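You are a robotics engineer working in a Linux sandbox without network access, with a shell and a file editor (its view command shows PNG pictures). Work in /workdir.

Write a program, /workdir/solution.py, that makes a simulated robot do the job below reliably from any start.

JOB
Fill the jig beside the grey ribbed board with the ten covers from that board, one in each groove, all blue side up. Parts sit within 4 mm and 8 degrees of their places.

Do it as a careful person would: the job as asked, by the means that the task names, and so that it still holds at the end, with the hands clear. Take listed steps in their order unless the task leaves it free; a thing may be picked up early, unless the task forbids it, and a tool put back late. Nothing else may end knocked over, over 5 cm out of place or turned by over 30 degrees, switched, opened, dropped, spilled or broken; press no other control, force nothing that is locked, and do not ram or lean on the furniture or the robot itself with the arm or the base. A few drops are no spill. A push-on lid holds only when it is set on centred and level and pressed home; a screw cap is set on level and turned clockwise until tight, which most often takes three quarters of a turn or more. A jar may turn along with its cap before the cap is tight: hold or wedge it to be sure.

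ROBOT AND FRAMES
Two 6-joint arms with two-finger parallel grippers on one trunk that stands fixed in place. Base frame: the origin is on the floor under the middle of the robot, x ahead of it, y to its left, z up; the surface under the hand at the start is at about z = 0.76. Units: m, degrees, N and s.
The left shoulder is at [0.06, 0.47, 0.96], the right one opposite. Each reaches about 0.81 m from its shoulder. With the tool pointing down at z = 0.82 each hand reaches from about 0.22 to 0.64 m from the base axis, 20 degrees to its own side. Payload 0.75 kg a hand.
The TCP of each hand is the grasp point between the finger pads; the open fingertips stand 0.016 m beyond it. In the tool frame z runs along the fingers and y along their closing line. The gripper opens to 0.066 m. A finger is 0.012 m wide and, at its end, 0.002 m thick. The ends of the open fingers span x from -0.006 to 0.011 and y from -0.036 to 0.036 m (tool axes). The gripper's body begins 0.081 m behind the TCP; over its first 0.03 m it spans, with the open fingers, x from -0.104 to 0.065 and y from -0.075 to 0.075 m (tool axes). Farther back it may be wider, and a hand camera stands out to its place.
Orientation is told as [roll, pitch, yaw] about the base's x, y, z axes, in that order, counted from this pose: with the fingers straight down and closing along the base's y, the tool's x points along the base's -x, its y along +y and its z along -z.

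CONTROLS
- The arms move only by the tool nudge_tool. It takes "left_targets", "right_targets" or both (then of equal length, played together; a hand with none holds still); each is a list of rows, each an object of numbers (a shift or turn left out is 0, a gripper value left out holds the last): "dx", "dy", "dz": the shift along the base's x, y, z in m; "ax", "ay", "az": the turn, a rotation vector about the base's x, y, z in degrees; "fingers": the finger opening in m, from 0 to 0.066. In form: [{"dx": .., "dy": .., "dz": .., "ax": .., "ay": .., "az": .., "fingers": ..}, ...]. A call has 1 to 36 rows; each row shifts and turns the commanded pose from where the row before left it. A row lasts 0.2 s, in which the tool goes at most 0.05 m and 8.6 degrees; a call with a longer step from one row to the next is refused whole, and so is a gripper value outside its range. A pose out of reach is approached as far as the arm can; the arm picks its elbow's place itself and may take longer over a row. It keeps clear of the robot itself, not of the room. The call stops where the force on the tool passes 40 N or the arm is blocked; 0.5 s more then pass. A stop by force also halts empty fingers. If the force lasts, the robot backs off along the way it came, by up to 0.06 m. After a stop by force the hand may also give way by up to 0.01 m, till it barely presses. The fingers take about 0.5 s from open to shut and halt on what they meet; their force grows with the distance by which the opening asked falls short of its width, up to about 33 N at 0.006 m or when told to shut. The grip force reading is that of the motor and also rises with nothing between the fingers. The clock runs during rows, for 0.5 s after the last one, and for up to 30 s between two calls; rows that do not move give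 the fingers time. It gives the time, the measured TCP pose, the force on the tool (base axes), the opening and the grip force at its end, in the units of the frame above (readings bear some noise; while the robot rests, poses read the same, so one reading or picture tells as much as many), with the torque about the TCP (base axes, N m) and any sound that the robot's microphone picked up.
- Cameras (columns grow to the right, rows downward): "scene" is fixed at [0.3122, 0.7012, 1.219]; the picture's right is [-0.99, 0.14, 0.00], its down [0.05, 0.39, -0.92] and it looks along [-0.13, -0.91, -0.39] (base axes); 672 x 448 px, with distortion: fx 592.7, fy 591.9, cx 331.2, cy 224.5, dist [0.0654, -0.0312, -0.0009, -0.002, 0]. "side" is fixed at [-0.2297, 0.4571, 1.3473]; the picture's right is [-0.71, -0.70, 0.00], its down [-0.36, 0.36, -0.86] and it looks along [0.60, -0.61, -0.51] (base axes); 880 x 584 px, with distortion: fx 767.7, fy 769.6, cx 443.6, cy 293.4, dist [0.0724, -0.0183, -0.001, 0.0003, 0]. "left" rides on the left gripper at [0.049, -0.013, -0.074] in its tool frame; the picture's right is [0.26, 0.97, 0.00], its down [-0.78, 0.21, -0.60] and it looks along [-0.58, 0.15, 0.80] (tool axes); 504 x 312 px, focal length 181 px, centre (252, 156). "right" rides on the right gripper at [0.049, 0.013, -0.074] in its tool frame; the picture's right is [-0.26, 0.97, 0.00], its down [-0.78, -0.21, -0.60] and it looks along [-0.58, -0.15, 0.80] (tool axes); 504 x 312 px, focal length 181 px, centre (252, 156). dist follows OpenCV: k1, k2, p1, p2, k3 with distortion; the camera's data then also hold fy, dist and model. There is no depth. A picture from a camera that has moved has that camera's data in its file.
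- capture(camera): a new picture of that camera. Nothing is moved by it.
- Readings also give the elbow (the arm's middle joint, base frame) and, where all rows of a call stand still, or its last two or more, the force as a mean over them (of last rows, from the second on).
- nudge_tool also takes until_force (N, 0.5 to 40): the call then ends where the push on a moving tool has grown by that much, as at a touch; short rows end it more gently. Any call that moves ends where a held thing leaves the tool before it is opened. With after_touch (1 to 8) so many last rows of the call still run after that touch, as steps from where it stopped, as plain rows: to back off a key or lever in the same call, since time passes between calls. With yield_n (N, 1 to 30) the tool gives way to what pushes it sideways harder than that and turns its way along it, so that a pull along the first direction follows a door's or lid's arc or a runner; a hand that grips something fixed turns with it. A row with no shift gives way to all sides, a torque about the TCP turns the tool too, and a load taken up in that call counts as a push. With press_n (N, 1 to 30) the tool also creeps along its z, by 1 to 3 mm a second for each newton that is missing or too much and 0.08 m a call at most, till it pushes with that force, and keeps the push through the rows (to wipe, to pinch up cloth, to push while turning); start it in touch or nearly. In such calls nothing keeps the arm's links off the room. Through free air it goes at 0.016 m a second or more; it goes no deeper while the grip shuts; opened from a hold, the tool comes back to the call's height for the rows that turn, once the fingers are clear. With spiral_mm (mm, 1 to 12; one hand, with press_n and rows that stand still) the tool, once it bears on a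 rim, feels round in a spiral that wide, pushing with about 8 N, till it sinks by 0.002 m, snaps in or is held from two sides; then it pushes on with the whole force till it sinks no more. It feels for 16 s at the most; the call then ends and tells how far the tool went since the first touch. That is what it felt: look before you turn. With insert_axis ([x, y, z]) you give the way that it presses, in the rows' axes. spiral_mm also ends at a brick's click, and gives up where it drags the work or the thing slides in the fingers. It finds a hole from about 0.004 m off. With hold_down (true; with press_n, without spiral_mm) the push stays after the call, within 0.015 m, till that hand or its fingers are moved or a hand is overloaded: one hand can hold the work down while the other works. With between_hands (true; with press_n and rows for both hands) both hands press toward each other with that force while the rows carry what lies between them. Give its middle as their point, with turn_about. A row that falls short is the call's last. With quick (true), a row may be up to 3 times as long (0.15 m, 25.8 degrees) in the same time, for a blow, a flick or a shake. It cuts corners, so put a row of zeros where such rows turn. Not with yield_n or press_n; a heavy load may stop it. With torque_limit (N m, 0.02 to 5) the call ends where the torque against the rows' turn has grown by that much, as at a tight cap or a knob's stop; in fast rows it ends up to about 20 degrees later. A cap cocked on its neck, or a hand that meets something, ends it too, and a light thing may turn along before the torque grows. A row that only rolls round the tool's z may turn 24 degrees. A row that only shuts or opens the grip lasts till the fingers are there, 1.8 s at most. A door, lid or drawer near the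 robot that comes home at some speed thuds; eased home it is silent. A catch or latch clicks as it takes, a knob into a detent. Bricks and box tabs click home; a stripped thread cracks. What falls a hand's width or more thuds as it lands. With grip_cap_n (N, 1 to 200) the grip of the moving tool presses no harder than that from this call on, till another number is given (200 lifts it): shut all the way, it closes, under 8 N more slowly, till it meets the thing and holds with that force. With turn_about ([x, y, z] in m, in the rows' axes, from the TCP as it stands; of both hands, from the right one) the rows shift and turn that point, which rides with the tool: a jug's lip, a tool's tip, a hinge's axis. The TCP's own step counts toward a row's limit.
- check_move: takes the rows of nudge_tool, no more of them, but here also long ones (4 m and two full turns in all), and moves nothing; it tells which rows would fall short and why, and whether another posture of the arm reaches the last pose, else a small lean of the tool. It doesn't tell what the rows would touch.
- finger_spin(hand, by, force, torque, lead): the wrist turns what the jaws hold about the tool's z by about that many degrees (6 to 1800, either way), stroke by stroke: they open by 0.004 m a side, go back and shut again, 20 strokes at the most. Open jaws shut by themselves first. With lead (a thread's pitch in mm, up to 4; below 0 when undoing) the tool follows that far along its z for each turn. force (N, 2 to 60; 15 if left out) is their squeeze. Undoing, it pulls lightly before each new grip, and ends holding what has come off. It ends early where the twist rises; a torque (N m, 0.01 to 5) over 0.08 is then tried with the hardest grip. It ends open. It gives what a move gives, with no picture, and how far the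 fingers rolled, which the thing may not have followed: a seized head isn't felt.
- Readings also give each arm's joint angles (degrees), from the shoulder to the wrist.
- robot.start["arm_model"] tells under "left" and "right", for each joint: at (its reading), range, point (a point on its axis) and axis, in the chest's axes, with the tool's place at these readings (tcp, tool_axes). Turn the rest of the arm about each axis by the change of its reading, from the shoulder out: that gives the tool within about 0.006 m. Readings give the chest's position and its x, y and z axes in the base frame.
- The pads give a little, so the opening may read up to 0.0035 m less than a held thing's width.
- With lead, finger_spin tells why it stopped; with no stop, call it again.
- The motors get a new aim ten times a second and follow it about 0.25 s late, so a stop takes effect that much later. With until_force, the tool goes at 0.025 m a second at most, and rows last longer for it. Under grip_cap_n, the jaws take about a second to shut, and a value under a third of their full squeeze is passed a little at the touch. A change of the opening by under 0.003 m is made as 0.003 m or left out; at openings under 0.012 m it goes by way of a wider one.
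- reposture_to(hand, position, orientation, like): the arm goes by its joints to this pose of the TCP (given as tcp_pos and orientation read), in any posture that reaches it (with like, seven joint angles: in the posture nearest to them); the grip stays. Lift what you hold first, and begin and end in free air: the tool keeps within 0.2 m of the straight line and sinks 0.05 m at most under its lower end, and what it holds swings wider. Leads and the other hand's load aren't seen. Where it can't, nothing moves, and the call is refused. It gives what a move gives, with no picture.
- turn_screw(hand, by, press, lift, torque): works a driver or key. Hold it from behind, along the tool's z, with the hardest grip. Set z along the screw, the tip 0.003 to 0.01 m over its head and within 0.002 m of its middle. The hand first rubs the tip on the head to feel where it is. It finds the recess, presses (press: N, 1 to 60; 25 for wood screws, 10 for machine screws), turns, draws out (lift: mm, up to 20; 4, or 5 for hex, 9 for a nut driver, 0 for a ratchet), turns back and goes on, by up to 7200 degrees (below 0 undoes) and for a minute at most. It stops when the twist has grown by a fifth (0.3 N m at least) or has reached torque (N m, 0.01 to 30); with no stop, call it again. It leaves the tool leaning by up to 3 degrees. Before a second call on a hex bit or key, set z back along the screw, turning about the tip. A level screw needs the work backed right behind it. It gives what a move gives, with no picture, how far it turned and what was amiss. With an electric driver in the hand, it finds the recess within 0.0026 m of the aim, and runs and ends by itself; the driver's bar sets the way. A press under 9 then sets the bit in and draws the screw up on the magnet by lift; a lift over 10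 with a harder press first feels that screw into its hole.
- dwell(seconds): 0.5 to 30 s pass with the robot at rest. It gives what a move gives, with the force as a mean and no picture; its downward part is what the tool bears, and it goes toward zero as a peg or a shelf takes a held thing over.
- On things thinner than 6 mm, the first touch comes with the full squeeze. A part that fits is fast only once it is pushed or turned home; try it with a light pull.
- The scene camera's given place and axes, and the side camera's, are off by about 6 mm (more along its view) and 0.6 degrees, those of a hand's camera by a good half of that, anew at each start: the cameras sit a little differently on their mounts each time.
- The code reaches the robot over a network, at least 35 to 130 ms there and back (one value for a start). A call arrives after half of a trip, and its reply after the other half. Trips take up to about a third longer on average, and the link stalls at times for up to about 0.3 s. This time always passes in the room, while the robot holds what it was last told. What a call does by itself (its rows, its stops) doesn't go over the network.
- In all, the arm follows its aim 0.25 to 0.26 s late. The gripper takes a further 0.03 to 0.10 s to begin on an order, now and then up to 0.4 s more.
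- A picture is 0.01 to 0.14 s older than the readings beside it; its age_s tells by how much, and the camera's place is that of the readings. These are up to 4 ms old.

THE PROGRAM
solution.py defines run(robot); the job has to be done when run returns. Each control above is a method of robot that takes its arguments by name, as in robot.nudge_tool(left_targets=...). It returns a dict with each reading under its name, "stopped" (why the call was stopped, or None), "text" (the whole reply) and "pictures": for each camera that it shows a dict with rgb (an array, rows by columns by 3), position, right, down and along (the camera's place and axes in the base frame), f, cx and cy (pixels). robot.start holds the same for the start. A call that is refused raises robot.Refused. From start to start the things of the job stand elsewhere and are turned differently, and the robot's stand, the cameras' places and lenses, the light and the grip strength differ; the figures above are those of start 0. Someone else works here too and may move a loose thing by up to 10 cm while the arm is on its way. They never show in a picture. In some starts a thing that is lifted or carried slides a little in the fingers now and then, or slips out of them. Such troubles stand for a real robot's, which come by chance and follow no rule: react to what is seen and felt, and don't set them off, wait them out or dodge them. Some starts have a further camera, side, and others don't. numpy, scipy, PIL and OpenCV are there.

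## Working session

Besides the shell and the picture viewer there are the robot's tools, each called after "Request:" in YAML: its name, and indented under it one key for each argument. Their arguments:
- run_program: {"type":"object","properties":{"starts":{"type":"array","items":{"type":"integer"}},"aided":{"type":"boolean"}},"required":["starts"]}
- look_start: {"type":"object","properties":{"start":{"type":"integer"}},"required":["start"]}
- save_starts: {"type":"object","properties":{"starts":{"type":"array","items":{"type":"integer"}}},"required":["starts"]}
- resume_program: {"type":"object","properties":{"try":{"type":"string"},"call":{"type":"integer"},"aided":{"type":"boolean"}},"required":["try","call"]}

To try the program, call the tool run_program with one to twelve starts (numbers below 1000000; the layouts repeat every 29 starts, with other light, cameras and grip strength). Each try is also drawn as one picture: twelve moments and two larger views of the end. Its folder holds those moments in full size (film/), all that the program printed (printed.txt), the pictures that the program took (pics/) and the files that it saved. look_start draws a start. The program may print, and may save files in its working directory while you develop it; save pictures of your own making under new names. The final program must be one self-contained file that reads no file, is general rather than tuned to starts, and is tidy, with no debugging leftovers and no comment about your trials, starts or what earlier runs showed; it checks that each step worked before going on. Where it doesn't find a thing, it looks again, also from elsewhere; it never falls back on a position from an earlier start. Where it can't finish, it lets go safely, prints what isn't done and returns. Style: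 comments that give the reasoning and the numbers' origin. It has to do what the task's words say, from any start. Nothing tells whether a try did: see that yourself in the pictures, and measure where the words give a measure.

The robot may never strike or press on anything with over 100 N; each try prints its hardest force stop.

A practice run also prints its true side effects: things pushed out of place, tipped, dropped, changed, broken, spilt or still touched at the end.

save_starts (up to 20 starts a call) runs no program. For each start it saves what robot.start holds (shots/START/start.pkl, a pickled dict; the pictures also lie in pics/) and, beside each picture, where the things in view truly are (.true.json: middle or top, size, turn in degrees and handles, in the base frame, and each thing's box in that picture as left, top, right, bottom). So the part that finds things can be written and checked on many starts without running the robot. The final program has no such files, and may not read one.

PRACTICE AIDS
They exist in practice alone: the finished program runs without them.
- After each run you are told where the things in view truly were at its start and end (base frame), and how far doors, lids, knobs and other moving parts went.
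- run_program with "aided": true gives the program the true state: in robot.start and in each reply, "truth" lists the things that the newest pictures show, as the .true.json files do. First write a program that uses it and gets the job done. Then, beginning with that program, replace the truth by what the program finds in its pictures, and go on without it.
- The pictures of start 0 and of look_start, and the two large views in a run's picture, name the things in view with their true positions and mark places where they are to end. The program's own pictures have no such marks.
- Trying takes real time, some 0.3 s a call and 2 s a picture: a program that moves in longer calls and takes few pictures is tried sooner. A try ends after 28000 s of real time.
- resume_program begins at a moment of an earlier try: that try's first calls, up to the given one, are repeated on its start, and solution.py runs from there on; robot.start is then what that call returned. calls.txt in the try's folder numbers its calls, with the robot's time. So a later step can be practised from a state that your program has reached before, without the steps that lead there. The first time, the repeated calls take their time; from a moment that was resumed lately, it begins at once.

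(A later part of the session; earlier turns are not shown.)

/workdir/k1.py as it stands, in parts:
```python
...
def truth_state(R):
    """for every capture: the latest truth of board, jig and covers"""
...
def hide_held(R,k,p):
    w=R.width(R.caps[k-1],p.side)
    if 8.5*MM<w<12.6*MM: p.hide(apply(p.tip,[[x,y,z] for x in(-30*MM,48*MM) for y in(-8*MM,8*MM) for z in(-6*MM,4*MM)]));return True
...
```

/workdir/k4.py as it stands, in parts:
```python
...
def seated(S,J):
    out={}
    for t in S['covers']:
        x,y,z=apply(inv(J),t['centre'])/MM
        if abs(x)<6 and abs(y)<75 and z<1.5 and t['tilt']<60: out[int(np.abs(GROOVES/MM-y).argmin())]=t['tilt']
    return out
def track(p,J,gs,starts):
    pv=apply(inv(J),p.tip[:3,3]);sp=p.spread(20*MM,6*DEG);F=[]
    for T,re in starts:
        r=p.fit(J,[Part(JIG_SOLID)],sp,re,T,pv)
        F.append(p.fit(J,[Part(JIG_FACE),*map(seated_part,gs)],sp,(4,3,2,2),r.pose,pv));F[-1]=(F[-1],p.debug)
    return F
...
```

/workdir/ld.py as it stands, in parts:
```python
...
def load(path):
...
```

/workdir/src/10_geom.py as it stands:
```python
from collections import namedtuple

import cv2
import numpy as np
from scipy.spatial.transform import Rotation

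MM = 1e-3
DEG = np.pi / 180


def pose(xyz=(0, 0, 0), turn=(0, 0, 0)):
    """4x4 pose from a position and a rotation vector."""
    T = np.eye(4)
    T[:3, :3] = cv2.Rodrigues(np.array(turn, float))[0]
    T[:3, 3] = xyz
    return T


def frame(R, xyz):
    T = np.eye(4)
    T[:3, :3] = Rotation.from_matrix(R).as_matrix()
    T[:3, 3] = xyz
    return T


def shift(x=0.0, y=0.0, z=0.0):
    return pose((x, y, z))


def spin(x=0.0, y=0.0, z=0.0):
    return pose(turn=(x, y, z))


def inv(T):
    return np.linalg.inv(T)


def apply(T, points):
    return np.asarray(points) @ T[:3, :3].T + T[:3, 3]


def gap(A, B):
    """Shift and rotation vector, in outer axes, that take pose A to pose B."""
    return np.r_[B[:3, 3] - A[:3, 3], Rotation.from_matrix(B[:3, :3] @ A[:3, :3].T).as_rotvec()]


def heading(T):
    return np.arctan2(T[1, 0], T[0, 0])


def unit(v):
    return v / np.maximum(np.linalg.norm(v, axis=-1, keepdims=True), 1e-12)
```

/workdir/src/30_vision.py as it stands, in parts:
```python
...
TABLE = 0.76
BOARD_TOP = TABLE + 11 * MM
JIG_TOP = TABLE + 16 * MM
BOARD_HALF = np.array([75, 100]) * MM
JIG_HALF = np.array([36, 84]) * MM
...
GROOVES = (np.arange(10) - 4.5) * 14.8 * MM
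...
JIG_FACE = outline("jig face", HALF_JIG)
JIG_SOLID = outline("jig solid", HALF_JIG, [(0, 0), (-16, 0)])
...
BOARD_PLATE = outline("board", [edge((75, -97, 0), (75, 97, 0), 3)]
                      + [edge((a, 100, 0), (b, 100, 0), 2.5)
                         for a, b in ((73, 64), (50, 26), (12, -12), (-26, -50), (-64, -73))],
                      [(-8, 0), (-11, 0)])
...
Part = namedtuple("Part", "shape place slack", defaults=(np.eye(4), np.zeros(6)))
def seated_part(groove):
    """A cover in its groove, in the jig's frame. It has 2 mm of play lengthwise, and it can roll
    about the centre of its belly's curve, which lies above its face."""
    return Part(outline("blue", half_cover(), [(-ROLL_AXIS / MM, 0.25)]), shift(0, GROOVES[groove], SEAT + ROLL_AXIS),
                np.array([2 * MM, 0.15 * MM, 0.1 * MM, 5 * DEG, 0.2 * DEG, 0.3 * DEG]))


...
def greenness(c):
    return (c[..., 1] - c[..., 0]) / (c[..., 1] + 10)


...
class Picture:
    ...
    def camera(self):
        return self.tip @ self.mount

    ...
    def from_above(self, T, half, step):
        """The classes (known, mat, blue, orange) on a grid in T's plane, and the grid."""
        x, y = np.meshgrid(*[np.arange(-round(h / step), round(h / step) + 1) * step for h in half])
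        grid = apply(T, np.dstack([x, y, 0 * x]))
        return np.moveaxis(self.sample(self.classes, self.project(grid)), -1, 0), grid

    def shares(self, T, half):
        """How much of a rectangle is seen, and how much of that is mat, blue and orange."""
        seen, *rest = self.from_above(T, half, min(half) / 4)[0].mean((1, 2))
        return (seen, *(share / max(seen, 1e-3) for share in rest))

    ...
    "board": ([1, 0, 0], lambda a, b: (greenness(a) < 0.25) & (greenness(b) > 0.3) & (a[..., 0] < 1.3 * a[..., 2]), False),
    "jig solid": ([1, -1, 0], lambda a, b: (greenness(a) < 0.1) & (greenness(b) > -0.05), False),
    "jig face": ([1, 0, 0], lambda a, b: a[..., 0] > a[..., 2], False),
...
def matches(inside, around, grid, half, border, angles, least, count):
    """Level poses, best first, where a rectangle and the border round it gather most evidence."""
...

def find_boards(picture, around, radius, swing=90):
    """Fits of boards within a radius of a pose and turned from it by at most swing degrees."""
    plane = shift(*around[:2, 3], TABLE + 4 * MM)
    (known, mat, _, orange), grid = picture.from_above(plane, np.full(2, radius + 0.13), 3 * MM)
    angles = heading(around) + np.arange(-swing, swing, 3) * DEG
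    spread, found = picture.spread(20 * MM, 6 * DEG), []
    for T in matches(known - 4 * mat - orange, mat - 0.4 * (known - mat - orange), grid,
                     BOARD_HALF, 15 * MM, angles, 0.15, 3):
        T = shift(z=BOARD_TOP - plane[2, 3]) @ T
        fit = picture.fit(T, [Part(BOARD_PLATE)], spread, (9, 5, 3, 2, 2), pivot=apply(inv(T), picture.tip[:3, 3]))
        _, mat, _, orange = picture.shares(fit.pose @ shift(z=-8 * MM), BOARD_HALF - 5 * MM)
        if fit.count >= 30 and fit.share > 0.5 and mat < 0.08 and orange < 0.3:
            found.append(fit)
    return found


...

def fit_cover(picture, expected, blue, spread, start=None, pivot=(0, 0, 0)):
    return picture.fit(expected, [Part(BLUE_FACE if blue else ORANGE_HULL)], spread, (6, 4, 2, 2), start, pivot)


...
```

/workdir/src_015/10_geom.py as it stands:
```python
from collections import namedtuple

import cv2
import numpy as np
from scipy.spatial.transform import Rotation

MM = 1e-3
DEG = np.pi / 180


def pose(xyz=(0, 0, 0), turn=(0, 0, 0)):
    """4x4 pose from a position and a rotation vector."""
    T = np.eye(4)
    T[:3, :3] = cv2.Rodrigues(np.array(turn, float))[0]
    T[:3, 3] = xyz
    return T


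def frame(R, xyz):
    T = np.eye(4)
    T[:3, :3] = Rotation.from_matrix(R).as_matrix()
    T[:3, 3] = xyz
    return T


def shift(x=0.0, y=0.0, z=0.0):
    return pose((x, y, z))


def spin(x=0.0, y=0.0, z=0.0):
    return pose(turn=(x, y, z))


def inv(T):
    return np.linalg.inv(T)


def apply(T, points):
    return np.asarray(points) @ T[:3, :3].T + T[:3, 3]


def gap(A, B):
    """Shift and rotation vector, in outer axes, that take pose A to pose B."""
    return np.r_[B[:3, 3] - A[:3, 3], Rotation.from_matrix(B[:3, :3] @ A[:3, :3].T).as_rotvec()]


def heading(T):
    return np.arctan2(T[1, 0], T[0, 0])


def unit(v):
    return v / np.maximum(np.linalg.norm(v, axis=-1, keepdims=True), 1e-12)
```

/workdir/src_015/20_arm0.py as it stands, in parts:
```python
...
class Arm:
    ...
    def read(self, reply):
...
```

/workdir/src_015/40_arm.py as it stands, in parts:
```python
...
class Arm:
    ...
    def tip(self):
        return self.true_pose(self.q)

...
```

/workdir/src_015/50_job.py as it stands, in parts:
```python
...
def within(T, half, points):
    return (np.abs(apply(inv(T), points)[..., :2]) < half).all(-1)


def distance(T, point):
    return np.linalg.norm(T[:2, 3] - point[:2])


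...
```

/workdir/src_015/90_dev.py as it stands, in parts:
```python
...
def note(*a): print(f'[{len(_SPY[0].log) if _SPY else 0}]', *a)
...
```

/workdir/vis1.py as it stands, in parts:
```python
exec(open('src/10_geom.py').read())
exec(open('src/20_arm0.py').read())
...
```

View /workdir/v/k2.png

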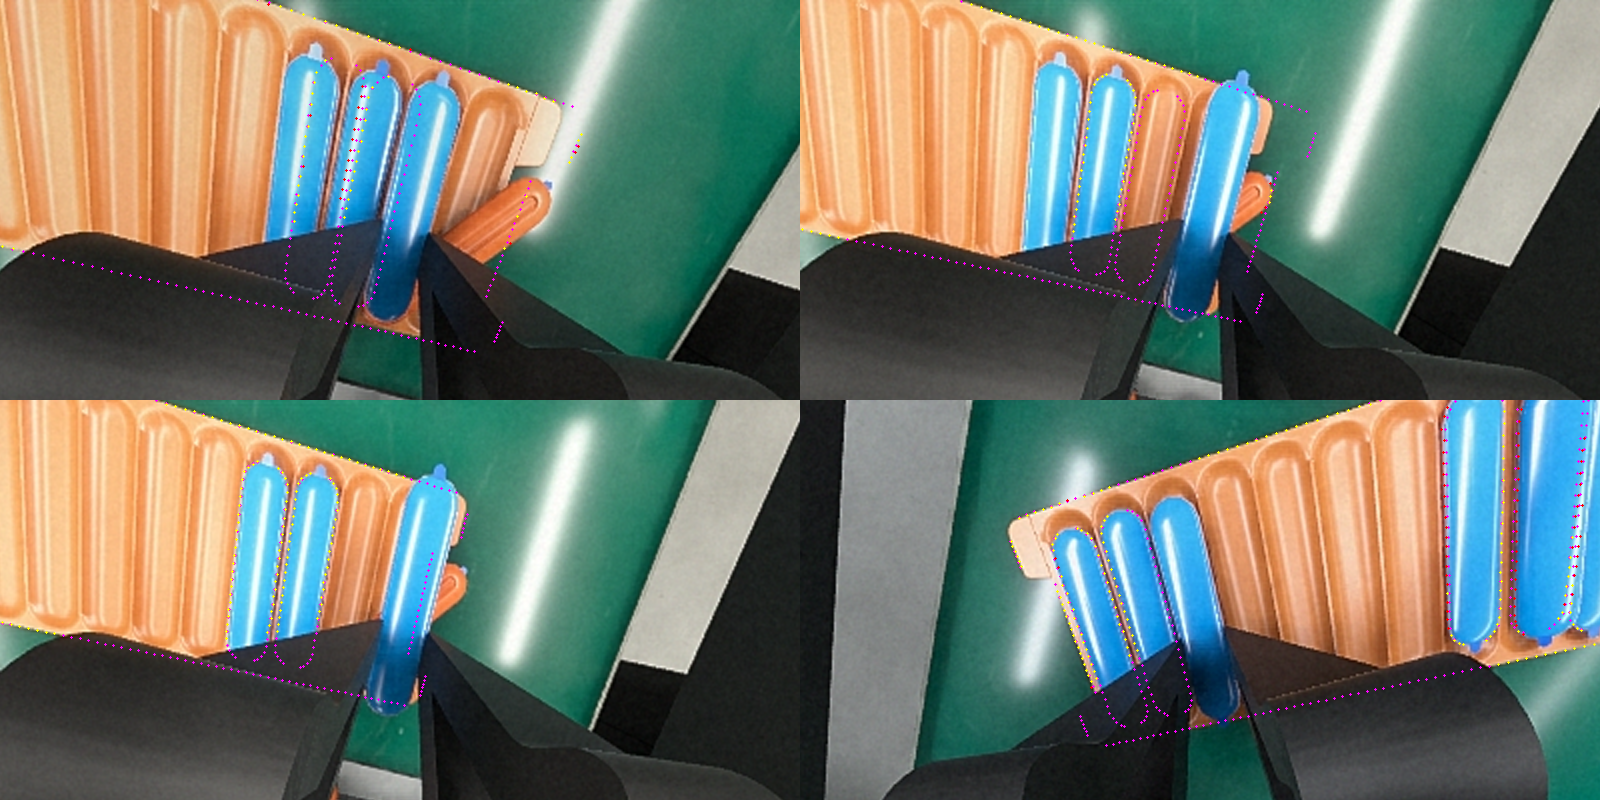

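```bash
cd /workdir && cat > k6.py <<'E'
from k4 import *
res=[];rolls=[]
for name in ['015_start%d'%i for i in (1,2,4,5,6,7)]+['016_start2','016_start7','014_start0']:
    R=Run(name);S=truth_state(R)
    for k in S:
        p=R.pic(k);J=S[k]['jig']
        if p.tip[2,2]>-.5 or not within(J,JIG_HALF,p.tip[:3,3]) or p.tip[2,3]>.90: continue
        hide_held(R,k,p)
        p.doubt=np.hypot(p.doubt,[1.2*MM,1*DEG])
        gs=seated(S[k],J)
        F=[f for f,d in track(p,J,gs,[(J@shift(y=y*MM),(16,10,6,3)) for y in(0,-8,8,-16,16,-24,24)])]
        f=max(F,key=lambda f:f.count)
        rival=max([g.count for g in F if distance(g.pose,f.pose[:2,3])>3*MM],default=0)
        res.append([f.share,f.count,f.count-rival,f.doubt[1]/MM,f.doubt[2]/MM,p.tip[2,3]/MM-778])
        if f.doubt[1]>.3*MM or f.count-rival<8 or f.share<.75: print(name[2:],k,len(gs),np.array(res[-1]))
        cam=apply(inv(f.pose),p.camera[:3,3])
        for (g,tilt),q in zip(gs.items(),f.parts[1:]):
            rolls.append([int(name[2]),int(name[-1]),k,g,tilt,np.arctan2(GROOVES[g]-cam[1],cam[2])/DEG,gap(np.eye(4),q.pose)[3]/DEG,q.doubt[3]/DEG,q.count,q.share,cam[2]/MM])
res=np.array(res);print(len(res));print(np.percentile(res,[0,5,50,95,100],axis=0))
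np.save('rolls.npy',rolls)
E
python3 k6.py; python3 - <<'E'
import numpy as np
np.set_printoptions(precision=1,suppress=True,linewidth=200)
r=np.load('/workdir/rolls.npy');ok=(r[:,4]<3)&(r[:,8]>20)
for lo in range(-60,60,15):
    m=ok&(r[:,5]>=lo)&(r[:,5]<lo+15)
    if m.sum(): print(lo,m.sum(),np.percentile(r[m,6],[0,5,50,95,100]),np.median(r[m,7]).round(1))
print(r[r[:,4]>=3])
E
```

```text
5_start1 11 1 [  0.99 182.   101.     0.38   0.94  30.25]
5_start1 16 2 [  0.98 225.   104.     0.35   0.52  28.56]
5_start1 74 10 [  0.97 747.   132.     0.46   0.32 106.57]
5_start2 5 0 [  1.   118.   118.     0.43   1.2   28.17]
5_start2 11 1 [  0.97 163.    92.     0.36   0.84  27.45]
5_start2 21 3 [  0.96 230.    90.     0.34   0.42  28.78]
5_start2 74 10 [  0.9  694.    66.     0.47   0.34 104.92]
5_start4 5 0 [  0.92 176.   176.     0.95   0.62 106.43]
5_start4 10 0 [ 1.   81.   81.    0.32  0.63 29.19]
5_start4 11 0 [ 0.98 48.   46.    0.35  0.62  2.72]
5_start4 12 0 [  0.87 157.    25.     1.13   0.6  104.96]
5_start4 25 0 [ 0.84 76.   30.    0.7   0.75 25.57]
5_start4 26 0 [ 0.36 28.    1.    0.58  0.57  3.55]
5_start4 30 1 [  0.87 103.    45.     0.51   0.37  26.31]
5_start4 31 1 [ 0.84 82.   39.    0.36  0.27  3.45]
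5_start4 35 2 [  0.9  133.    65.     0.39   0.63  27.09]
5_start4 36 2 [ 0.22 33.   12.    0.33  0.82  3.63]
5_start4 40 2 [  0.96 141.    93.     0.37   0.55  26.89]
5_start4 41 2 [ 0.29 46.    1.    0.63  1.26 25.09]
5_start4 42 2 [  0.93 274.   101.     0.82   0.45 102.37]
5_start4 51 2 [  0.96 140.    82.     0.36   0.62  24.21]
5_start4 52 2 [ 0.59 84.    4.    0.39  0.73 27.64]
5_start4 53 2 [ 0.44 59.   32.    0.28  0.7   3.77]
5_start4 57 2 [  0.95 285.   100.     0.7    0.47 104.14]
5_start4 67 2 [  0.93 285.   100.     0.7    0.45 105.95]
5_start4 78 2 [  0.93 286.   105.     0.73   0.47 106.17]
5_start4 90 2 [ 0.24 35.    4.    0.37  1.54 26.98]
5_start4 91 2 [ 0.29 50.    6.    0.73  1.46 28.96]
5_start5 12 1 [  0.98 127.   127.     0.39   0.62  28.19]
5_start5 13 1 [ 0.86 78.   26.    0.36  0.64  3.15]
5_start5 15 1 [ 0.89 84.   84.    0.31  0.58  3.27]
5_start5 19 2 [  0.96 170.    91.     0.43   0.4   28.95]
5_start5 24 3 [  0.97 347.   183.     0.79   0.46 104.68]
5_start5 50 5 [  0.97 225.    59.     0.36   0.26  29.81]
5_start5 62 6 [  0.65 226.    59.     0.16   0.17   1.97]
5_start5 65 7 [  0.93 558.   184.     0.49   0.44 103.41]
5_start5 83 8 [  0.44 224.    27.     0.22   0.46  26.42]
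5_start5 84 8 [  0.54 231.    82.     0.17   0.43   2.65]
5_start5 96 9 [  0.58 244.    41.     0.37   0.7    2.05]
5_start5 98 10 [  0.93 719.   112.     0.45   0.34 104.84]
5_start6 6 0 [ 1.   43.   43.    0.44  0.82  2.37]
5_start6 10 1 [  0.98 120.   120.     0.68   0.8   29.22]
5_start6 11 1 [ 0.93 82.   82.    0.37  0.72  3.49]
5_start6 12 1 [ 0.85 87.   43.    0.38  0.67  2.8 ]
5_start6 32 5 [  0.71 211.    80.     0.19   0.28   3.66]
5_start6 76 10 [  0.91 700.   124.     0.49   0.33 105.67]
5_start6 78 10 [  0.93 718.   167.     0.49   0.33 106.01]
5_start6 81 10 [  0.92 707.   169.     0.48   0.33 105.95]
5_start6 84 10 [  0.91 703.   162.     0.49   0.32 106.04]
5_start6 87 10 [  0.9  691.   146.     0.48   0.32 104.74]
5_start6 90 10 [  0.92 711.   169.     0.49   0.32 105.26]
5_start6 93 10 [  0.9  695.   148.     0.49   0.33 105.16]
5_start7 11 1 [  0.95 148.    76.     0.37   0.95  28.8 ]
5_start7 16 2 [  0.94 196.    89.     0.41   0.62  28.71]
5_start7 21 3 [  0.9  237.    71.     0.82   1.18  24.03]
5_start7 22 3 [  0.92 260.   113.     0.33   0.39  27.73]
5_start7 23 3 [  0.54 150.     5.     0.81   1.12  10.86]
5_start7 26 4 [  0.99 417.   172.     0.6    0.36 104.55]
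5_start7 85 9 [  0.97 690.   116.     0.5    0.32 106.71]
5_start7 87 9 [  0.93 667.    96.     0.49   0.37 104.91]
5_start7 92 9 [  0.94 669.   100.     0.48   0.34 104.66]
5_start7 104 9 [  0.95 679.   105.     0.51   0.35 106.63]
6_start2 6 0 [ 0.98 56.   56.    0.68  1.54 -2.39]
6_start2 9 0 [ 0.98 52.   52.    0.62  1.45 -1.58]
6_start2 10 0 [ 1.   62.   62.    0.54  1.38 -2.98]
6_start2 13 0 [ 1.   64.   64.    0.98  1.51 -2.33]
4_start0 12 1 [  1.   119.   119.     0.45   0.68  29.25]
4_start0 13 1 [  0.99 245.   110.     0.82   0.46 104.76]
4_start0 29 1 [  0.97 111.    45.     0.64   0.83  29.67]
4_start0 30 1 [  1.   108.   108.     0.31   0.6   18.88]
4_start0 31 1 [ 0.97 73.   20.    0.41  0.78  3.66]
4_start0 33 1 [  0.9  210.    83.     0.94   0.48  98.55]
4_start0 45 1 [  0.86 213.    84.     0.88   0.54 104.74]
4_start0 57 1 [  0.91 223.    93.     0.88   0.51 104.93]
4_start0 69 1 [  0.9  222.    92.     0.85   0.49 104.06]
241
[[  0.22  28.     1.     0.1    0.13  -2.98]
 [  0.71  73.    30.     0.12   0.16   2.04]
 [  0.94 284.   100.     0.2    0.32  25.2 ]
 [  0.99 669.   169.     0.73   1.18 104.96]
 [  1.   747.   376.     1.13   1.6  106.71]]
-60 39 [-2.3 -2.   0.3  4.2  6.9] 1.1
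-45 98 [-2.8 -1.9  0.7  4.   5.2] 1.1
-30 116 [-4.6 -2.8  0.9  5.3  7.6] 1.6
-15 178 [-6.4 -3.2  1.5  5.3  9.6] 2.2
0 205 [-10.9  -4.2  -0.3   5.5   7.8] 2.2
15 168 [-4.5 -3.6  0.   2.9  5. ] 1.5
30 99 [-4.3 -3.4 -1.1  2.5  3.8] 1.2
45 35 [-3.1 -2.8 -1.   1.   2.6] 1.0
[[  5.    2.   23.    9.   14.    9.4  13.2   2.3  42.    1.  121. ]
 [  5.    2.   26.    9.   14.   19.7  14.2   2.2  48.    1.  102.1]
 [  5.    2.   27.    9.   14.   25.2  16.2   1.6  58.    1.   74.1]
 [  5.    2.   28.    9.   14.   23.2  16.    1.7  55.    1.   76.4]
 [  5.    2.   29.    9.   14.   17.   14.8   2.2  52.    0.9  98.2]
 [  5.    2.   32.    9.   14.   26.5  16.1   1.9  42.    1.   99. ]
 [  5.    2.   33.    9.   14.   35.3  17.1   1.3  53.    0.9  70.8]
 [  5.    2.   34.    9.   14.   28.   17.8   1.6  49.    1.   92.4]
 [  5.    2.   37.    9.   14.   43.6  14.3   1.4  56.    1.  131.1]
 [  5.    2.   38.    9.   14.   51.2  -1.9   2.7  28.    0.5 104.1]
 [  5.    2.   39.    9.   14.   45.9  13.4   1.2  54.    0.9 125.7]
 [  5.    2.   46.    9.   14.   27.4  15.6   1.9  54.    1.  118.1]
 [  5.    2.   47.    9.   14.   33.9  15.8   1.4  49.    1.   95.1]
 [  5.    2.   48.    9.   14.   28.5  17.3   1.6  55.    1.  117.5]
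 [  5.    2.   59.    9.   14.   32.6  16.6   1.5  46.    1.  121.3]
 [  5.    2.   60.    9.   14.   40.2   5.4   1.3  25.    0.6  92.7]
 [  5.    2.   61.    9.   14.   34.9  17.8   1.3  49.    1.  112.5]
 [  5.    2.   71.    9.   14.   38.1  16.7   1.3  42.    1.  119.8]
 [  5.    2.   72.    9.   14.   44.4  -5.2   3.5  20.    0.5  94.7]
 [  5.    2.   73.    9.   14.   38.4   4.2   3.5  24.    0.5 116.1]
 [  5.    2.   74.    9.   14.   15.6   9.4   2.8  33.    0.6 195.7]
 [  5.    5.   33.    7.    6.   -1.    6.4   2.7  20.    1.   68.2]
 [  5.    6.   28.    8.   26.   16.8  12.8   2.3  23.    0.5  93. ]
 [  5.    6.   31.    8.   26.   27.   14.8   2.   15.    0.3 136.6]
 [  5.    6.   32.    8.   26.   35.2   7.    1.6   9.    0.2 109.1]
 [  5.    6.   33.    8.   26.   30.2  10.2   1.7  15.    0.3 134.3]
 [  5.    6.   37.    8.   26.   26.1  14.8   1.9  23.    0.4 128.6]
 [  5.    6.   41.    8.   26.   23.7  13.2   2.1  13.    0.2 126.5]
 [  5.    6.   42.    8.   26.   33.    1.9   1.5   9.    0.2  96.5]
 [  5.    6.   43.    8.   26.   28.4   7.8   1.7  16.    0.3 119.4]
 [  5.    6.   47.    8.   26.   17.4  18.4   2.4  27.    0.5 137.7]
 [  5.    6.   48.    8.   26.   23.4  19.3   2.   22.    0.4 110.8]
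 [  5.    6.   49.    8.   26.   20.2  17.2   2.2  24.    0.5 134.7]
 [  5.    6.   59.    8.   26.   16.6  18.8   2.2  25.    0.4 124.4]
 [  5.    6.   60.    8.   26.   18.3  18.1   2.1  24.    0.5  98.9]
 [  5.    6.   61.    8.   26.   19.5  17.7   2.1  25.    0.5  96.5]
 [  5.    6.   62.    8.   26.   16.5  18.9   2.1  26.    0.4 119. ]
 [  5.    6.   72.    8.   26.    9.1  17.5   2.4  30.    0.6 125.4]
 [  5.    6.   73.    8.   26.    9.9  19.1   2.3  31.    0.7 102.3]
 [  5.    6.   74.    8.   26.   12.   19.    2.1  35.    0.8  98.2]
 [  5.    6.   75.    8.   26.   10.1  17.4   2.4  23.    0.4 120.1]
 [  5.    6.   76.    8.   26.   11.7  11.9   2.5  37.    0.6 201.7]
 [  5.    6.   77.    8.   26.   -6.6  23.3   1.5  51.    0.9 122.2]
 [  5.    6.   78.    8.   26.   11.4  15.7   2.5  50.    0.9 203.1]
 [  5.    6.   80.    8.   26.   -6.6  23.4   1.4  51.    0.9 121.8]
 [  5.    6.   81.    8.   26.   11.4  15.8   2.5  51.    0.9 202.3]
 [  5.    6.   83.    8.   26.   -6.7  23.4   1.4  52.    0.9 121.8]
 [  5.    6.   84.    8.   26.   11.2  13.2   2.5  44.    0.8 202.8]
 [  5.    6.   86.    8.   26.   -6.4  23.3   1.5  52.    0.9 121.8]
 [  5.    6.   87.    8.   26.   11.3  11.2   2.5  32.    0.6 201.4]
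 [  5.    6.   89.    8.   26.   -6.1  23.    1.4  51.    0.9 122.5]
 [  5.    6.   90.    8.   26.   11.3  16.1   2.5  52.    0.9 202.1]
 [  5.    6.   92.    8.   26.   -6.7  23.    1.5  50.    0.9 121.5]
 [  5.    6.   93.    8.   26.   11.5  11.8   2.5  33.    0.6 201.8]
 [  5.    6.   95.    8.   26.   -6.3  22.9   1.5  49.    0.8 123.7]
 [  5.    7.   25.    9.    7.   -4.4   0.    5.    0.    0.  102.3]
 [  5.    7.   44.    9.    6.    2.   10.3   2.3  34.    0.9 102.2]]
```

```bash
cd /workdir && python3 - <<'E'
s=open('src/30_vision.py').read()
s=s.replace('''lambda a, b: (greenness(a) < 0.1) & (greenness(b) > -0.05), False),''','''lambda a, b: (greenness(a) < 0.1) & (greenness(b) > -0.05) & (b[..., 2] < b[..., 1] + 10), False),''')
open('src/30_vision.py','w').write(s)
E
cat > k7.py <<'E'
from k4 import *
res=[];names='tmpl fine wide w+8 w-8 w+16 w-16'.split()
for name in ['015_start%d'%i for i in (2,4,5,6,7)]+['016_start2','016_start7','014_start0']:
    R=Run(name);S=truth_state(R)
    for k in S:
        p=R.pic(k);J=S[k]['jig']
        if p.tip[2,2]>-.5 or not within(J,JIG_HALF,p.tip[:3,3]) or p.tip[2,3]>.83: continue
        hide_held(R,k,p)
        p.doubt=np.hypot(p.doubt,[1.2*MM,1*DEG])
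        gs=seated(S[k],J)
        plane = shift(*J[:2, 3], JIG_TOP - 4 * MM)
        (known, mat, blue, orange), grid = p.from_above(plane, np.full(2, .15), 2.5 * MM)
        grey = known - mat - blue - orange
        M=matches(orange + 0.7 * blue - 3 * mat - 0.6 * grey, 0.7 * mat - orange, grid,JIG_HALF, 12 * MM, heading(J)+np.arange(-30,30,3)*DEG, 0.2, 1)
        T=shift(z=4*MM)@M[0] if M else J
        W=(24,14,7,3)
        F=[f for f,d in track(p,J,gs,[(T,(12,7,4,2)),(T,W),(J,W)]+[(J@shift(y=y*MM),W) for y in(-10,10)]+[(T@shift(y=y*MM),(12,7,4,2)) for y in(-8,8)])]
        f=max(F,key=lambda f:f.count)
        rival=max([g.count for g in F if distance(g.pose,f.pose[:2,3])>3*MM],default=0)
        res.append([f.share,f.count,f.count-rival,f.doubt[1]/MM,f.doubt[2]/MM,p.tip[2,3]/MM-778]+[distance(g.pose,f.pose[:2,3])<1.5*MM for g in F])
        if f.count-rival<8 or f.share<.78: print(name[2:],k,len(gs),np.array(res[-1]))
res=np.array(res);print(len(res));print(np.percentile(res[:,:6],[0,5,50,95,100],axis=0),res[:,6:].mean(0))
E
python3 k7.py
```

```text
5_start6 31 5 [  0.77 256.   256.     0.28   0.31  30.5    1.     1.     1.     1.     1.     1.     1.  ]
5_start6 32 5 [  0.76 225.   225.     0.19   0.27   3.66   1.     1.     1.     1.     1.     1.     1.  ]
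5_start6 37 6 [  0.78 268.   143.     0.25   0.27  25.77   1.     1.     1.     0.     1.     0.     1.  ]
182
[[  0.76  43.    14.     0.1    0.13  -2.98]
 [  0.82  80.05  43.05   0.12   0.16   1.97]
 [  0.94 261.   225.     0.18   0.3   24.21]
 [  1.   588.95 588.95   0.48   1.13  29.81]
 [  1.   622.   622.     0.98   1.59  32.96]] [0.97 0.97 0.94 0.91 0.92 0.88 0.93]
```

```bash
cd /workdir && python3 - <<'E'
s=open('src/30_vision.py').read()
a=s.index('def find_boards(');b=s.index('def fit_cover(')
s=s[:a]+'''def fit_top(picture, T, rough, parts):
    """The fit of a board or a jig that lies within about 15 mm of a level pose: first by its rough parts."""
    spread, pivot = picture.spread(20 * MM, 6 * DEG), apply(inv(T), picture.tip[:3, 3])
    reach = min(15 * MM * picture.focal / (picture.camera[2, 3] - T[2, 3]), 24)
    near = picture.fit(T, rough, spread, np.ceil(reach * np.array([1, 0.6, 0.3, 0.15])), pivot=pivot)
    return picture.fit(T, parts, spread, (4, 3, 2, 2), near.pose, pivot)


def find_boards(picture, around, radius, swing, covers):
    """Fits of boards within a radius of a pose and turned from it by at most swing degrees.

    From close by little of the outline is in view; the covers on the board then give the scale."""
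    (known, mat, _, orange), grid = picture.from_above(shift(*around[:2, 3], TABLE + 4 * MM),
                                                       np.full(2, radius + 0.13), 3 * MM)
    starts = matches(known - 4 * mat - orange, mat - 0.4 * (known - mat - orange), grid, BOARD_HALF, 15 * MM,
                     heading(around) + np.arange(-swing, swing, 3) * DEG, 0.15, 3)
    parts, found = [Part(BOARD_PLATE), *covers], []
    for T in starts + [around]:
        fit = fit_top(picture, flat(T, BOARD_TOP), [Part(part.shape, part.place) for part in parts], parts)
        _, mat, _, orange = picture.shares(fit.pose @ shift(z=-8 * MM), BOARD_HALF - 5 * MM)
        if fit.count >= 50 and fit.share > 0.6 and mat < 0.08 and orange < 0.3:
            found.append(fit)
    return found


def find_jigs(picture, around, radius, swing, covers):
    """The same for jigs. Their ends may be hidden and their grooves are all alike, hence the extra starts."""
    (known, mat, blue, orange), grid = picture.from_above(shift(*around[:2, 3], JIG_TOP - 4 * MM),
                                                          np.full(2, radius + 0.11), 2.5 * MM)
    grey = known - mat - blue - orange
    starts = matches(orange + 0.7 * blue - 3 * mat - 0.6 * grey, 0.7 * mat - orange, grid, JIG_HALF, 12 * MM,
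                     heading(around) + np.arange(-swing, swing, 3) * DEG, 0.25, 4)
    found = []
    for T in starts + [T @ shift(y=y * MM) for T in starts[:1] + [around] for y in (-10, 10)] + [around]:
        fit = fit_top(picture, flat(T, JIG_TOP), [Part(JIG_SOLID)], [Part(JIG_FACE), *covers])
        _, mat, blue, orange = picture.shares(fit.pose, JIG_HALF - [2 * MM, 9 * MM])
        if fit.count >= 40 and fit.share > 0.68 and mat < 0.08 and blue + orange > 0.5:
            found.append(fit)
    return found


def fit_roll(picture, jig, groove):
    """How far the cover in a groove is rolled, and the doubt in that; None if its outline isn't there."""
    part = seated_part(groove)
    home, spread = jig @ part.place, [2 * MM, 0.25 * MM, 0.3 * MM, 15 * DEG, 1 * DEG, 1 * DEG]
    fits = [picture.fit(home, [Part(part.shape)], spread, (3, 2, 2), home @ spin(x=roll * DEG)) for roll in (0, -22, 22)]
    fit = max(fits, key=lambda fit: fit.count + 3 * (fit is fits[0]))
    off = gap(np.eye(4), inv(home) @ fit.pose)
    note("    roll", groove, off / np.repeat([MM, DEG], 3), round(fit.doubt[3] / DEG, 1), fit.count, round(fit.share, 2))  # DEV
    inside = (np.abs(off[[0, 1, 5]]) < [3.5 * MM, 1 * MM, 2 * DEG]).all()
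    return (off[3], fit.doubt[3]) if inside and fit.count >= 16 and fit.share > 0.68 else None


'''+s[b:]
open('src/30_vision.py','w').write(s)
s=open('src/10_geom.py').read()
s=s.replace('''def unit(v):''','''def flat(T, z):
    """The level pose at height z with T's place and heading."""
    return pose((*T[:2, 3], z), (0, 0, heading(T)))


def unit(v):''')
open('src/10_geom.py','w').write(s)
E
sed -n '/^def like_pose/,/^def fit_top/p' src/30_vision.py; grep -n "" runs/015_start6/calls.txt | sed -n '85,110p'; grep . runs/015_start6/printed.txt | sed -n '/picture 26/,/picture 30/p'
```

```text
def like_pose(T, reference):
    """T or T turned by half a turn, whichever points more like the reference; all parts allow both."""
    return T if T[:3, 0] @ reference[:3, 0] >= 0 else T @ spin(z=np.pi)


def fit_top(picture, T, rough, parts):
85:85 184.4 s nudge_tool
86:86 192.0 s nudge_tool
87:87 192.1 s capture
88:88 195.5 s nudge_tool
89:89 198.9 s nudge_tool
90:90 200.2 s nudge_tool
91:91 201.6 s nudge_tool
92:92 201.7 s capture
93:93 207.3 s nudge_tool
94:94 207.4 s capture
95:95 210.7 s nudge_tool
96:96 213.8 s nudge_tool
97:97 213.9 s capture
98:98 215.6 s nudge_tool
99:99 216.9 s nudge_tool
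100:100 217.0 s capture
101:101 220.7 s nudge_tool
102:102 227.3 s nudge_tool
103:103 227.3 s capture
104:104 231.1 s nudge_tool
105:105 231.2 s capture
106:106 234.5 s nudge_tool
107:107 235.9 s nudge_tool
108:108 237.2 s nudge_tool
109:109 237.3 s capture
110:110 245.2 s nudge_tool
[79]   picture 26 left
[79]    held [-0.3  0.1  0.5  0.1 -2.9 -0.1] tip in cover [10.7 -0.1 -1.9] 27 0.82 [0.6 0.2 0.7 1.  1.  0.5]
[79]    level 157 0.92 turn [0.1 0.2] rise -0.7 tilt [ 2.2 -2.7] lift -0.7 doubt [0.2 0.2]
[79]   jig [ 316.3 -109.1  776. ] -51.0
[79]   miss [-0.  -0.8 21.9 -0.2 -0.9  0.3] fall 5.6
[80]      band left [-0.3  0.3  0.8  0.2  1.5 -1.3] [-1.  14.5  1.4  0.3 -0.8 -0.3]
[80]    settle 0 [1.2 0.5 0.7]
[81]   picture 27 left
[81]    held [-0.6 -0.   0.7  0.1 -2.1 -0.3] tip in cover [11.   0.1 -2.1] 32 0.94 [0.6 0.2 0.7 1.  0.9 0.4]
[81]    level 127 0.82 turn [-0.1  0.1] rise 0.1 tilt [ 2.2 -2.6] lift -0.6 doubt [0.1 0.1]
[81]   jig [ 316.5 -109.3  776. ] -50.8
[81]   miss [-1.6  0.4 -0.7 -0.   1.1 -0.4] fall 5.8
[84]   picture 28 left
[84]    level 144 0.77 turn [ 0.1 -0.1] rise -0.0 tilt [ 2.2 -2.7] lift -0.6 doubt [0.1 0.1]
[84]   jig [ 316.  -109.4  776. ] -51.0
[84]     seat 7 [-3.2 -0.5  0.   0.  -0.   0.3] 50 0.98
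[84] choose right True [414.8  41.4 776.1] -81 lean 20 effort 33
[86]      band right [ 1.2  1.6  1.3 -2.2  0.1 -1.3] [-0.6 12.4  3.  -0.5 -1.2 -0.5]
[87]   picture 29 right
[87]    level 82 0.98 turn [0.9 0.9] rise 0.9 tilt [1.4 2.2] lift 1.9 doubt [0.8 0.4]
[87]   board [366.7  76.4 771. ] -85.5
[87]     cover True [408.8  40.2 775.9] -79 55 0.95
[87]   away [ 4.4  0.6 -1.6  0.6  0.7 -1.6]
[88]      band right [-0.3  1.7 -2.2 -0.6  1.1  2. ] [ 0.3 13.6  3.9 -2.  -1.1 -1.4]
[88]    settle 0 [-0.4  0.4  0.6]
[89]      band right [ 0.3  0.4 -0.6 -1.3 -0.   1. ] [ 0.2 14.3  3.  -2.3 -0.7 -0.6]
[89]    settle 1 [-0.1  0.2  0.2]
[90]   shut 0.012 [-0.4 -0.7 -0.1]
[92]   picture 30 right
```

```bash
cd /workdir && for s in 1 2 4 5 6 7; do echo start $s; grep . runs/015_start$s/printed.txt | grep -B1 " shut" | grep -v "^--" | paste - - | awk '{$1="";print}' | sed 's/settle//;s/  */ /g' | cut -c1-70 | paste - - ; done 2>/dev/null | head -70
```

```text
start 1
 0 [-0.5 -0.7 -0.1] [15] shut 0.012 [-0.1 -0.4 -0.1]	 2 [-0.6 0.4 -0.1] [32] shut 0.012 [-0.2 0.9 0.2]
 1 [ 1.2 -0.2 0.3] [48] shut 0.012 [ 1.2 -0.6 0.4]	 1 [-0.1 0.2 0.1] [67] shut 0.012 [-0. 0.2 0.3]
 2 [ 0.5 -0.3 0.4] [85] shut 0.012 [ 0.5 -0.3 0.6]	 0 [-0. 0. 0.4] [104] shut 0.0118 [ 0.5 -0.3 0.5]
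 2 [-0.6 0.4 -0.4] [122] shut 0.0118 [-0.2 0.9 -0.3]	 0 [-1.7 -0.5 0.3] [138] shut 0.012 [-1.5 -0.5 0.1]
 8 [ 0.5 -0.5 -0.5] [164] shut 0.012 [ 1. -0.6 -0.5]	 1 [-0.1 -0.1 -0.1] [197] shut 0.012 [0.2 0.2 0. ]
 3 [-0.4 -0.7 0.7] [218] shut 0.012 [-0. -0.5 0.7]	 0 [-1.2 -0.3 0.2] [250] shut 0.012 [-1. -0.3 0.1]
start 2
 1 [ 0. -0.5 0.4] [14] shut 0.0118 [ 0. -0. 0.4]	 1 [-0.9 -0.5 -0.5] [31] shut 0.0118 [-0.5 -0.5 -0.6]
 2 [ 0.7 -0.5 0.6] [51] shut 0.0118 [ 0.5 -0.5 0.7]	 0 [-0.8 -0.6 0.4] [65] shut 0.0118 [-0.9 -0.7 0.6]
 3 [1.1 1.1 0.7] [82] shut 0.0118 [1.1 1.3 0.9]	 0 [1.2 0. 0.2] [99] shut 0.0117 [1.5 0.1 0.4]
 1 [-0.1 -0.1 0. ] [116] shut 0.0117 [-0.3 -0.1 -0. ]	 2 [-0.7 0.8 0.2] [135] shut 0.0118 [-0.5 0.9 0.2]
 2 [ 0.6 -0.5 -0. ] [149] shut 0.0118 [ 0.9 -0.6 0.2]	 2 [ 0. -0.3 -0.4] [169] shut 0.0118 [ 0. -0.1 -0.4]
 2 [-0.1 0. 0.4] [200] shut 0.0118 [ 0.3 -0. 0.5]	 0 [0.1 0.1 0.5] [214] shut 0.0118 [ 0.5 -0.2 0.7]
 0 [-0.7 -0.2 -0.2] [243] shut 0.0118 [-0.9 -0.2 -0. ]	
start 4
 0 [-0.2 -0.4 0.1] [15] shut 0.0056 [ 0.4 -0.1 -0.7]	 0 [ 1.2 0.7 -0.3] [29] shut 0.0118 [ 0.9 0.7 -0.2]
 0 [ 0.9 -0.9 -0.5] [73] shut 0.0118 [ 0.8 -0.8 -0.4]	 0 [ 1.5 -1.1 0.2] [87] shut 0.0118 [ 1.7 -1.4 -0.1]
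 0 [ 0.5 -0.4 -0.1] [103] shut 0.0118 [ 0.5 -0.7 -0.1]	 1 [ 1.1 -0.1 0.1] [153] shut 0.0118 [ 1. -0.2 0.2]
 2 [ 0.1 -1.3 0.2] [204] shut 0.0041 [ 0.2 -1.3 0.6]	 0 [ 0.3 -0.7 -0.2] [236] shut 0.0 [ 0.4 -0.5 0. ]
 0 [-0.8 0.3 -0.1] [267] shut 0.0118 [-0.4 0.4 0. ]	
start 5
 0 [-0.4 -0.6 -0.1] [14] shut 0.0122 [-1.3 -0.6 0.1]	 1 [ 1. -1.1 -0.5] [33] shut 0.0122 [ 0.2 -0.8 0.1]
 3 [ 0.3 -1.8 0.5] [56] shut 0.0122 [ 0.2 -1.4 0.6]	 0 [ 0.7 -0. 0.4] [72] shut 0.0122 [ 1.8 0. -1.5]
 1 [ 0.4 0. -0.3] [76] shut 0.0122 [ 1.4 0.3 -1.3]	 3 [ 0.4 -0.3 -0.7] [82] shut 0.0122 [ 1.3 0.1 -1.7]
 4 [-0.7 -1.3 -0.6] [103] shut 0.0122 [-1.2 -1. -0.7]	 4 [ 0.1 -0.2 0.8] [110] shut 0.0122 [0.4 0. 0.9]
 0 [ 0.8 -0.1 0.4] [136] shut 0.0122 [ 0.3 -0.6 0.7]	 0 [ 0.4 0.1 -0.1] [151] shut 0.0122 [ 0.6 -0.2 -0.1]
 1 [ 1.5 -0.8 -0.6] [168] shut 0.0118 [ 1.5 -1.1 -0.9]	 3 [ 1. -0.1 -0.6] [174] shut 0.0122 [ 0.9 -0. -0.5]
 0 [-0. 0.1 0.2] [190] shut 0.0122 [-0.5 0. 0.3]	 2 [ 0.9 -0.1 -0.6] [209] shut 0.0122 [ 0.7 0.2 -0.5]
 2 [ 0. -0.5 -0.1] [227] shut 0.0118 [ 0.6 -1.3 -0.3]	 1 [0.2 0.2 0.2] [246] shut 0.0122 [0.1 0.1 0.4]
 4 [ 0.6 -0.4 0.5] [267] shut 0.0122 [ 0.3 -0.2 0.7]	 0 [-0.6 0.2 -0.2] [294] shut 0.0122 [-0.6 0.2 -0.3]
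 0 [ 0.2 -0.5 0.4] [308] shut 0.0122 [ 0.1 -0.5 0.5]	 2 [-0.1 0.1 -0.4] [338] shut 0.0122 [-0.3 0.1 -0.3]
start 6
 0 [-0.6 -0. 0.2] [13] shut 0.012 [-0.5 0. 0. ]	 2 [-0.7 -0.4 -0.4] [29] shut 0.012 [-0.7 -0.4 -0.3]
 0 [ 0.6 -0.9 -0.4] [46] shut 0.012 [ 0.5 -1.2 -0.5]	 0 [ 0.6 1.3 -0.1] [61] shut 0.012 [-1.3 0.4 0. ]
 1 [-1.9 0.4 -0.5] [75] shut 0.012 [-1.8 0.2 -0.4]	 1 [-0.1 0.2 0.2] [90] shut 0.012 [-0.4 -0.7 -0.1]
 0 [-0.9 -0. -0.5] [107] shut 0.0122 [-1. 0.5 -0.5]	 0 [-0.7 -0.5 -0.1] [125] shut 0.012 [-0.5 -0.6 0.1]
 0 [ 0.1 -1.1 -0.3] [140] shut 0.012 [ 0.1 -1. -0. ]	 1 [ 0.7 -0.5 -0. ] [157] shut 0.0122 [ 0.5 -0.6 0. ]
 0 [-1.2 -1.3 0.6] [185] shut 0.012 [ 0.1 -0.6 0.7]	 1 [-0.1 -0.3 0.5] [205] shut 0.0122 [-0.5 0. 0.3]
 2 [-0. -0. -0.3] [234] shut 0.0122 [ 0.8 -0. 0.3]	
start 7
 2 [ 0.4 -0.4 0.3] [17] shut 0.0117 [ 0.3 0.1 -0.1]	 0 [-1. 0.5 0.1] [32] shut 0.0117 [-1. 0.4 0. ]
 1 [1.9 0.7 0.3] [48] shut 0.0117 [1.6 0.5 0.4]	 2 [0.3 0.7 0.2] [67] shut 0.0117 [ 1.1 -0. 0.1]
 1 [-0.9 0.4 0.6] [133] shut 0.0117 [-1.5 -0.1 0.5]	 0 [ 0.6 -1.3 -0.6] [150] shut 0.0117 [ 1.3 -0.9 -0.5]
 0 [-0.9 0.1 0.6] [167] shut 0.0117 [-1. 0.4 0.7]	 0 [-0.2 0.1 -0.2] [185] shut 0.0117 [ 0.3 0.2 -0.1]
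 5 [-1.2 -1.3 0.6] [207] shut 0.0121 [-1.1 -1.8 0.6]	 2 [-1.9 0.3 -0. ] [228] shut 0.0121 [-1.2 -0.6 -0.1]
 0 [-0.8 0.5 -0.4] [255] shut 0.0027 [-1.3 -0.2 -4.6]	 1 [-1.1 1.2 0.3] [259] shut 0.0121 [-1.9 0.7 0.6]
 0 [ 2. -0.1 -0.5] [280] shut 0.0121 [ 2.2 0.4 -0.5]	 2 [ 1.2 -0.7 -0.2] [311] shut 0.0121 [ 1.1 -0.6 -0.2]
 2 [ 0.5 0.5 -0.1] [347] shut 0.0 [ 0.8 0.5 -2.4]	 3 [-1.5 -0.5 0.4] [353] shut 0.0 [-1.4 -0.5 0.1]
 2 [-0.1 -0.2 0.6] [371] shut 0.0121 [-0.3 0.2 0.7]	 1 [ 2. -0.1 0.3] [405] shut 0.0039 [ 0.3 -0.4 -4. ]
 1 [ 0.2 -1.6 -0.1] [409] shut 0.0117 [-0.3 -1.8 -0. ]	
```

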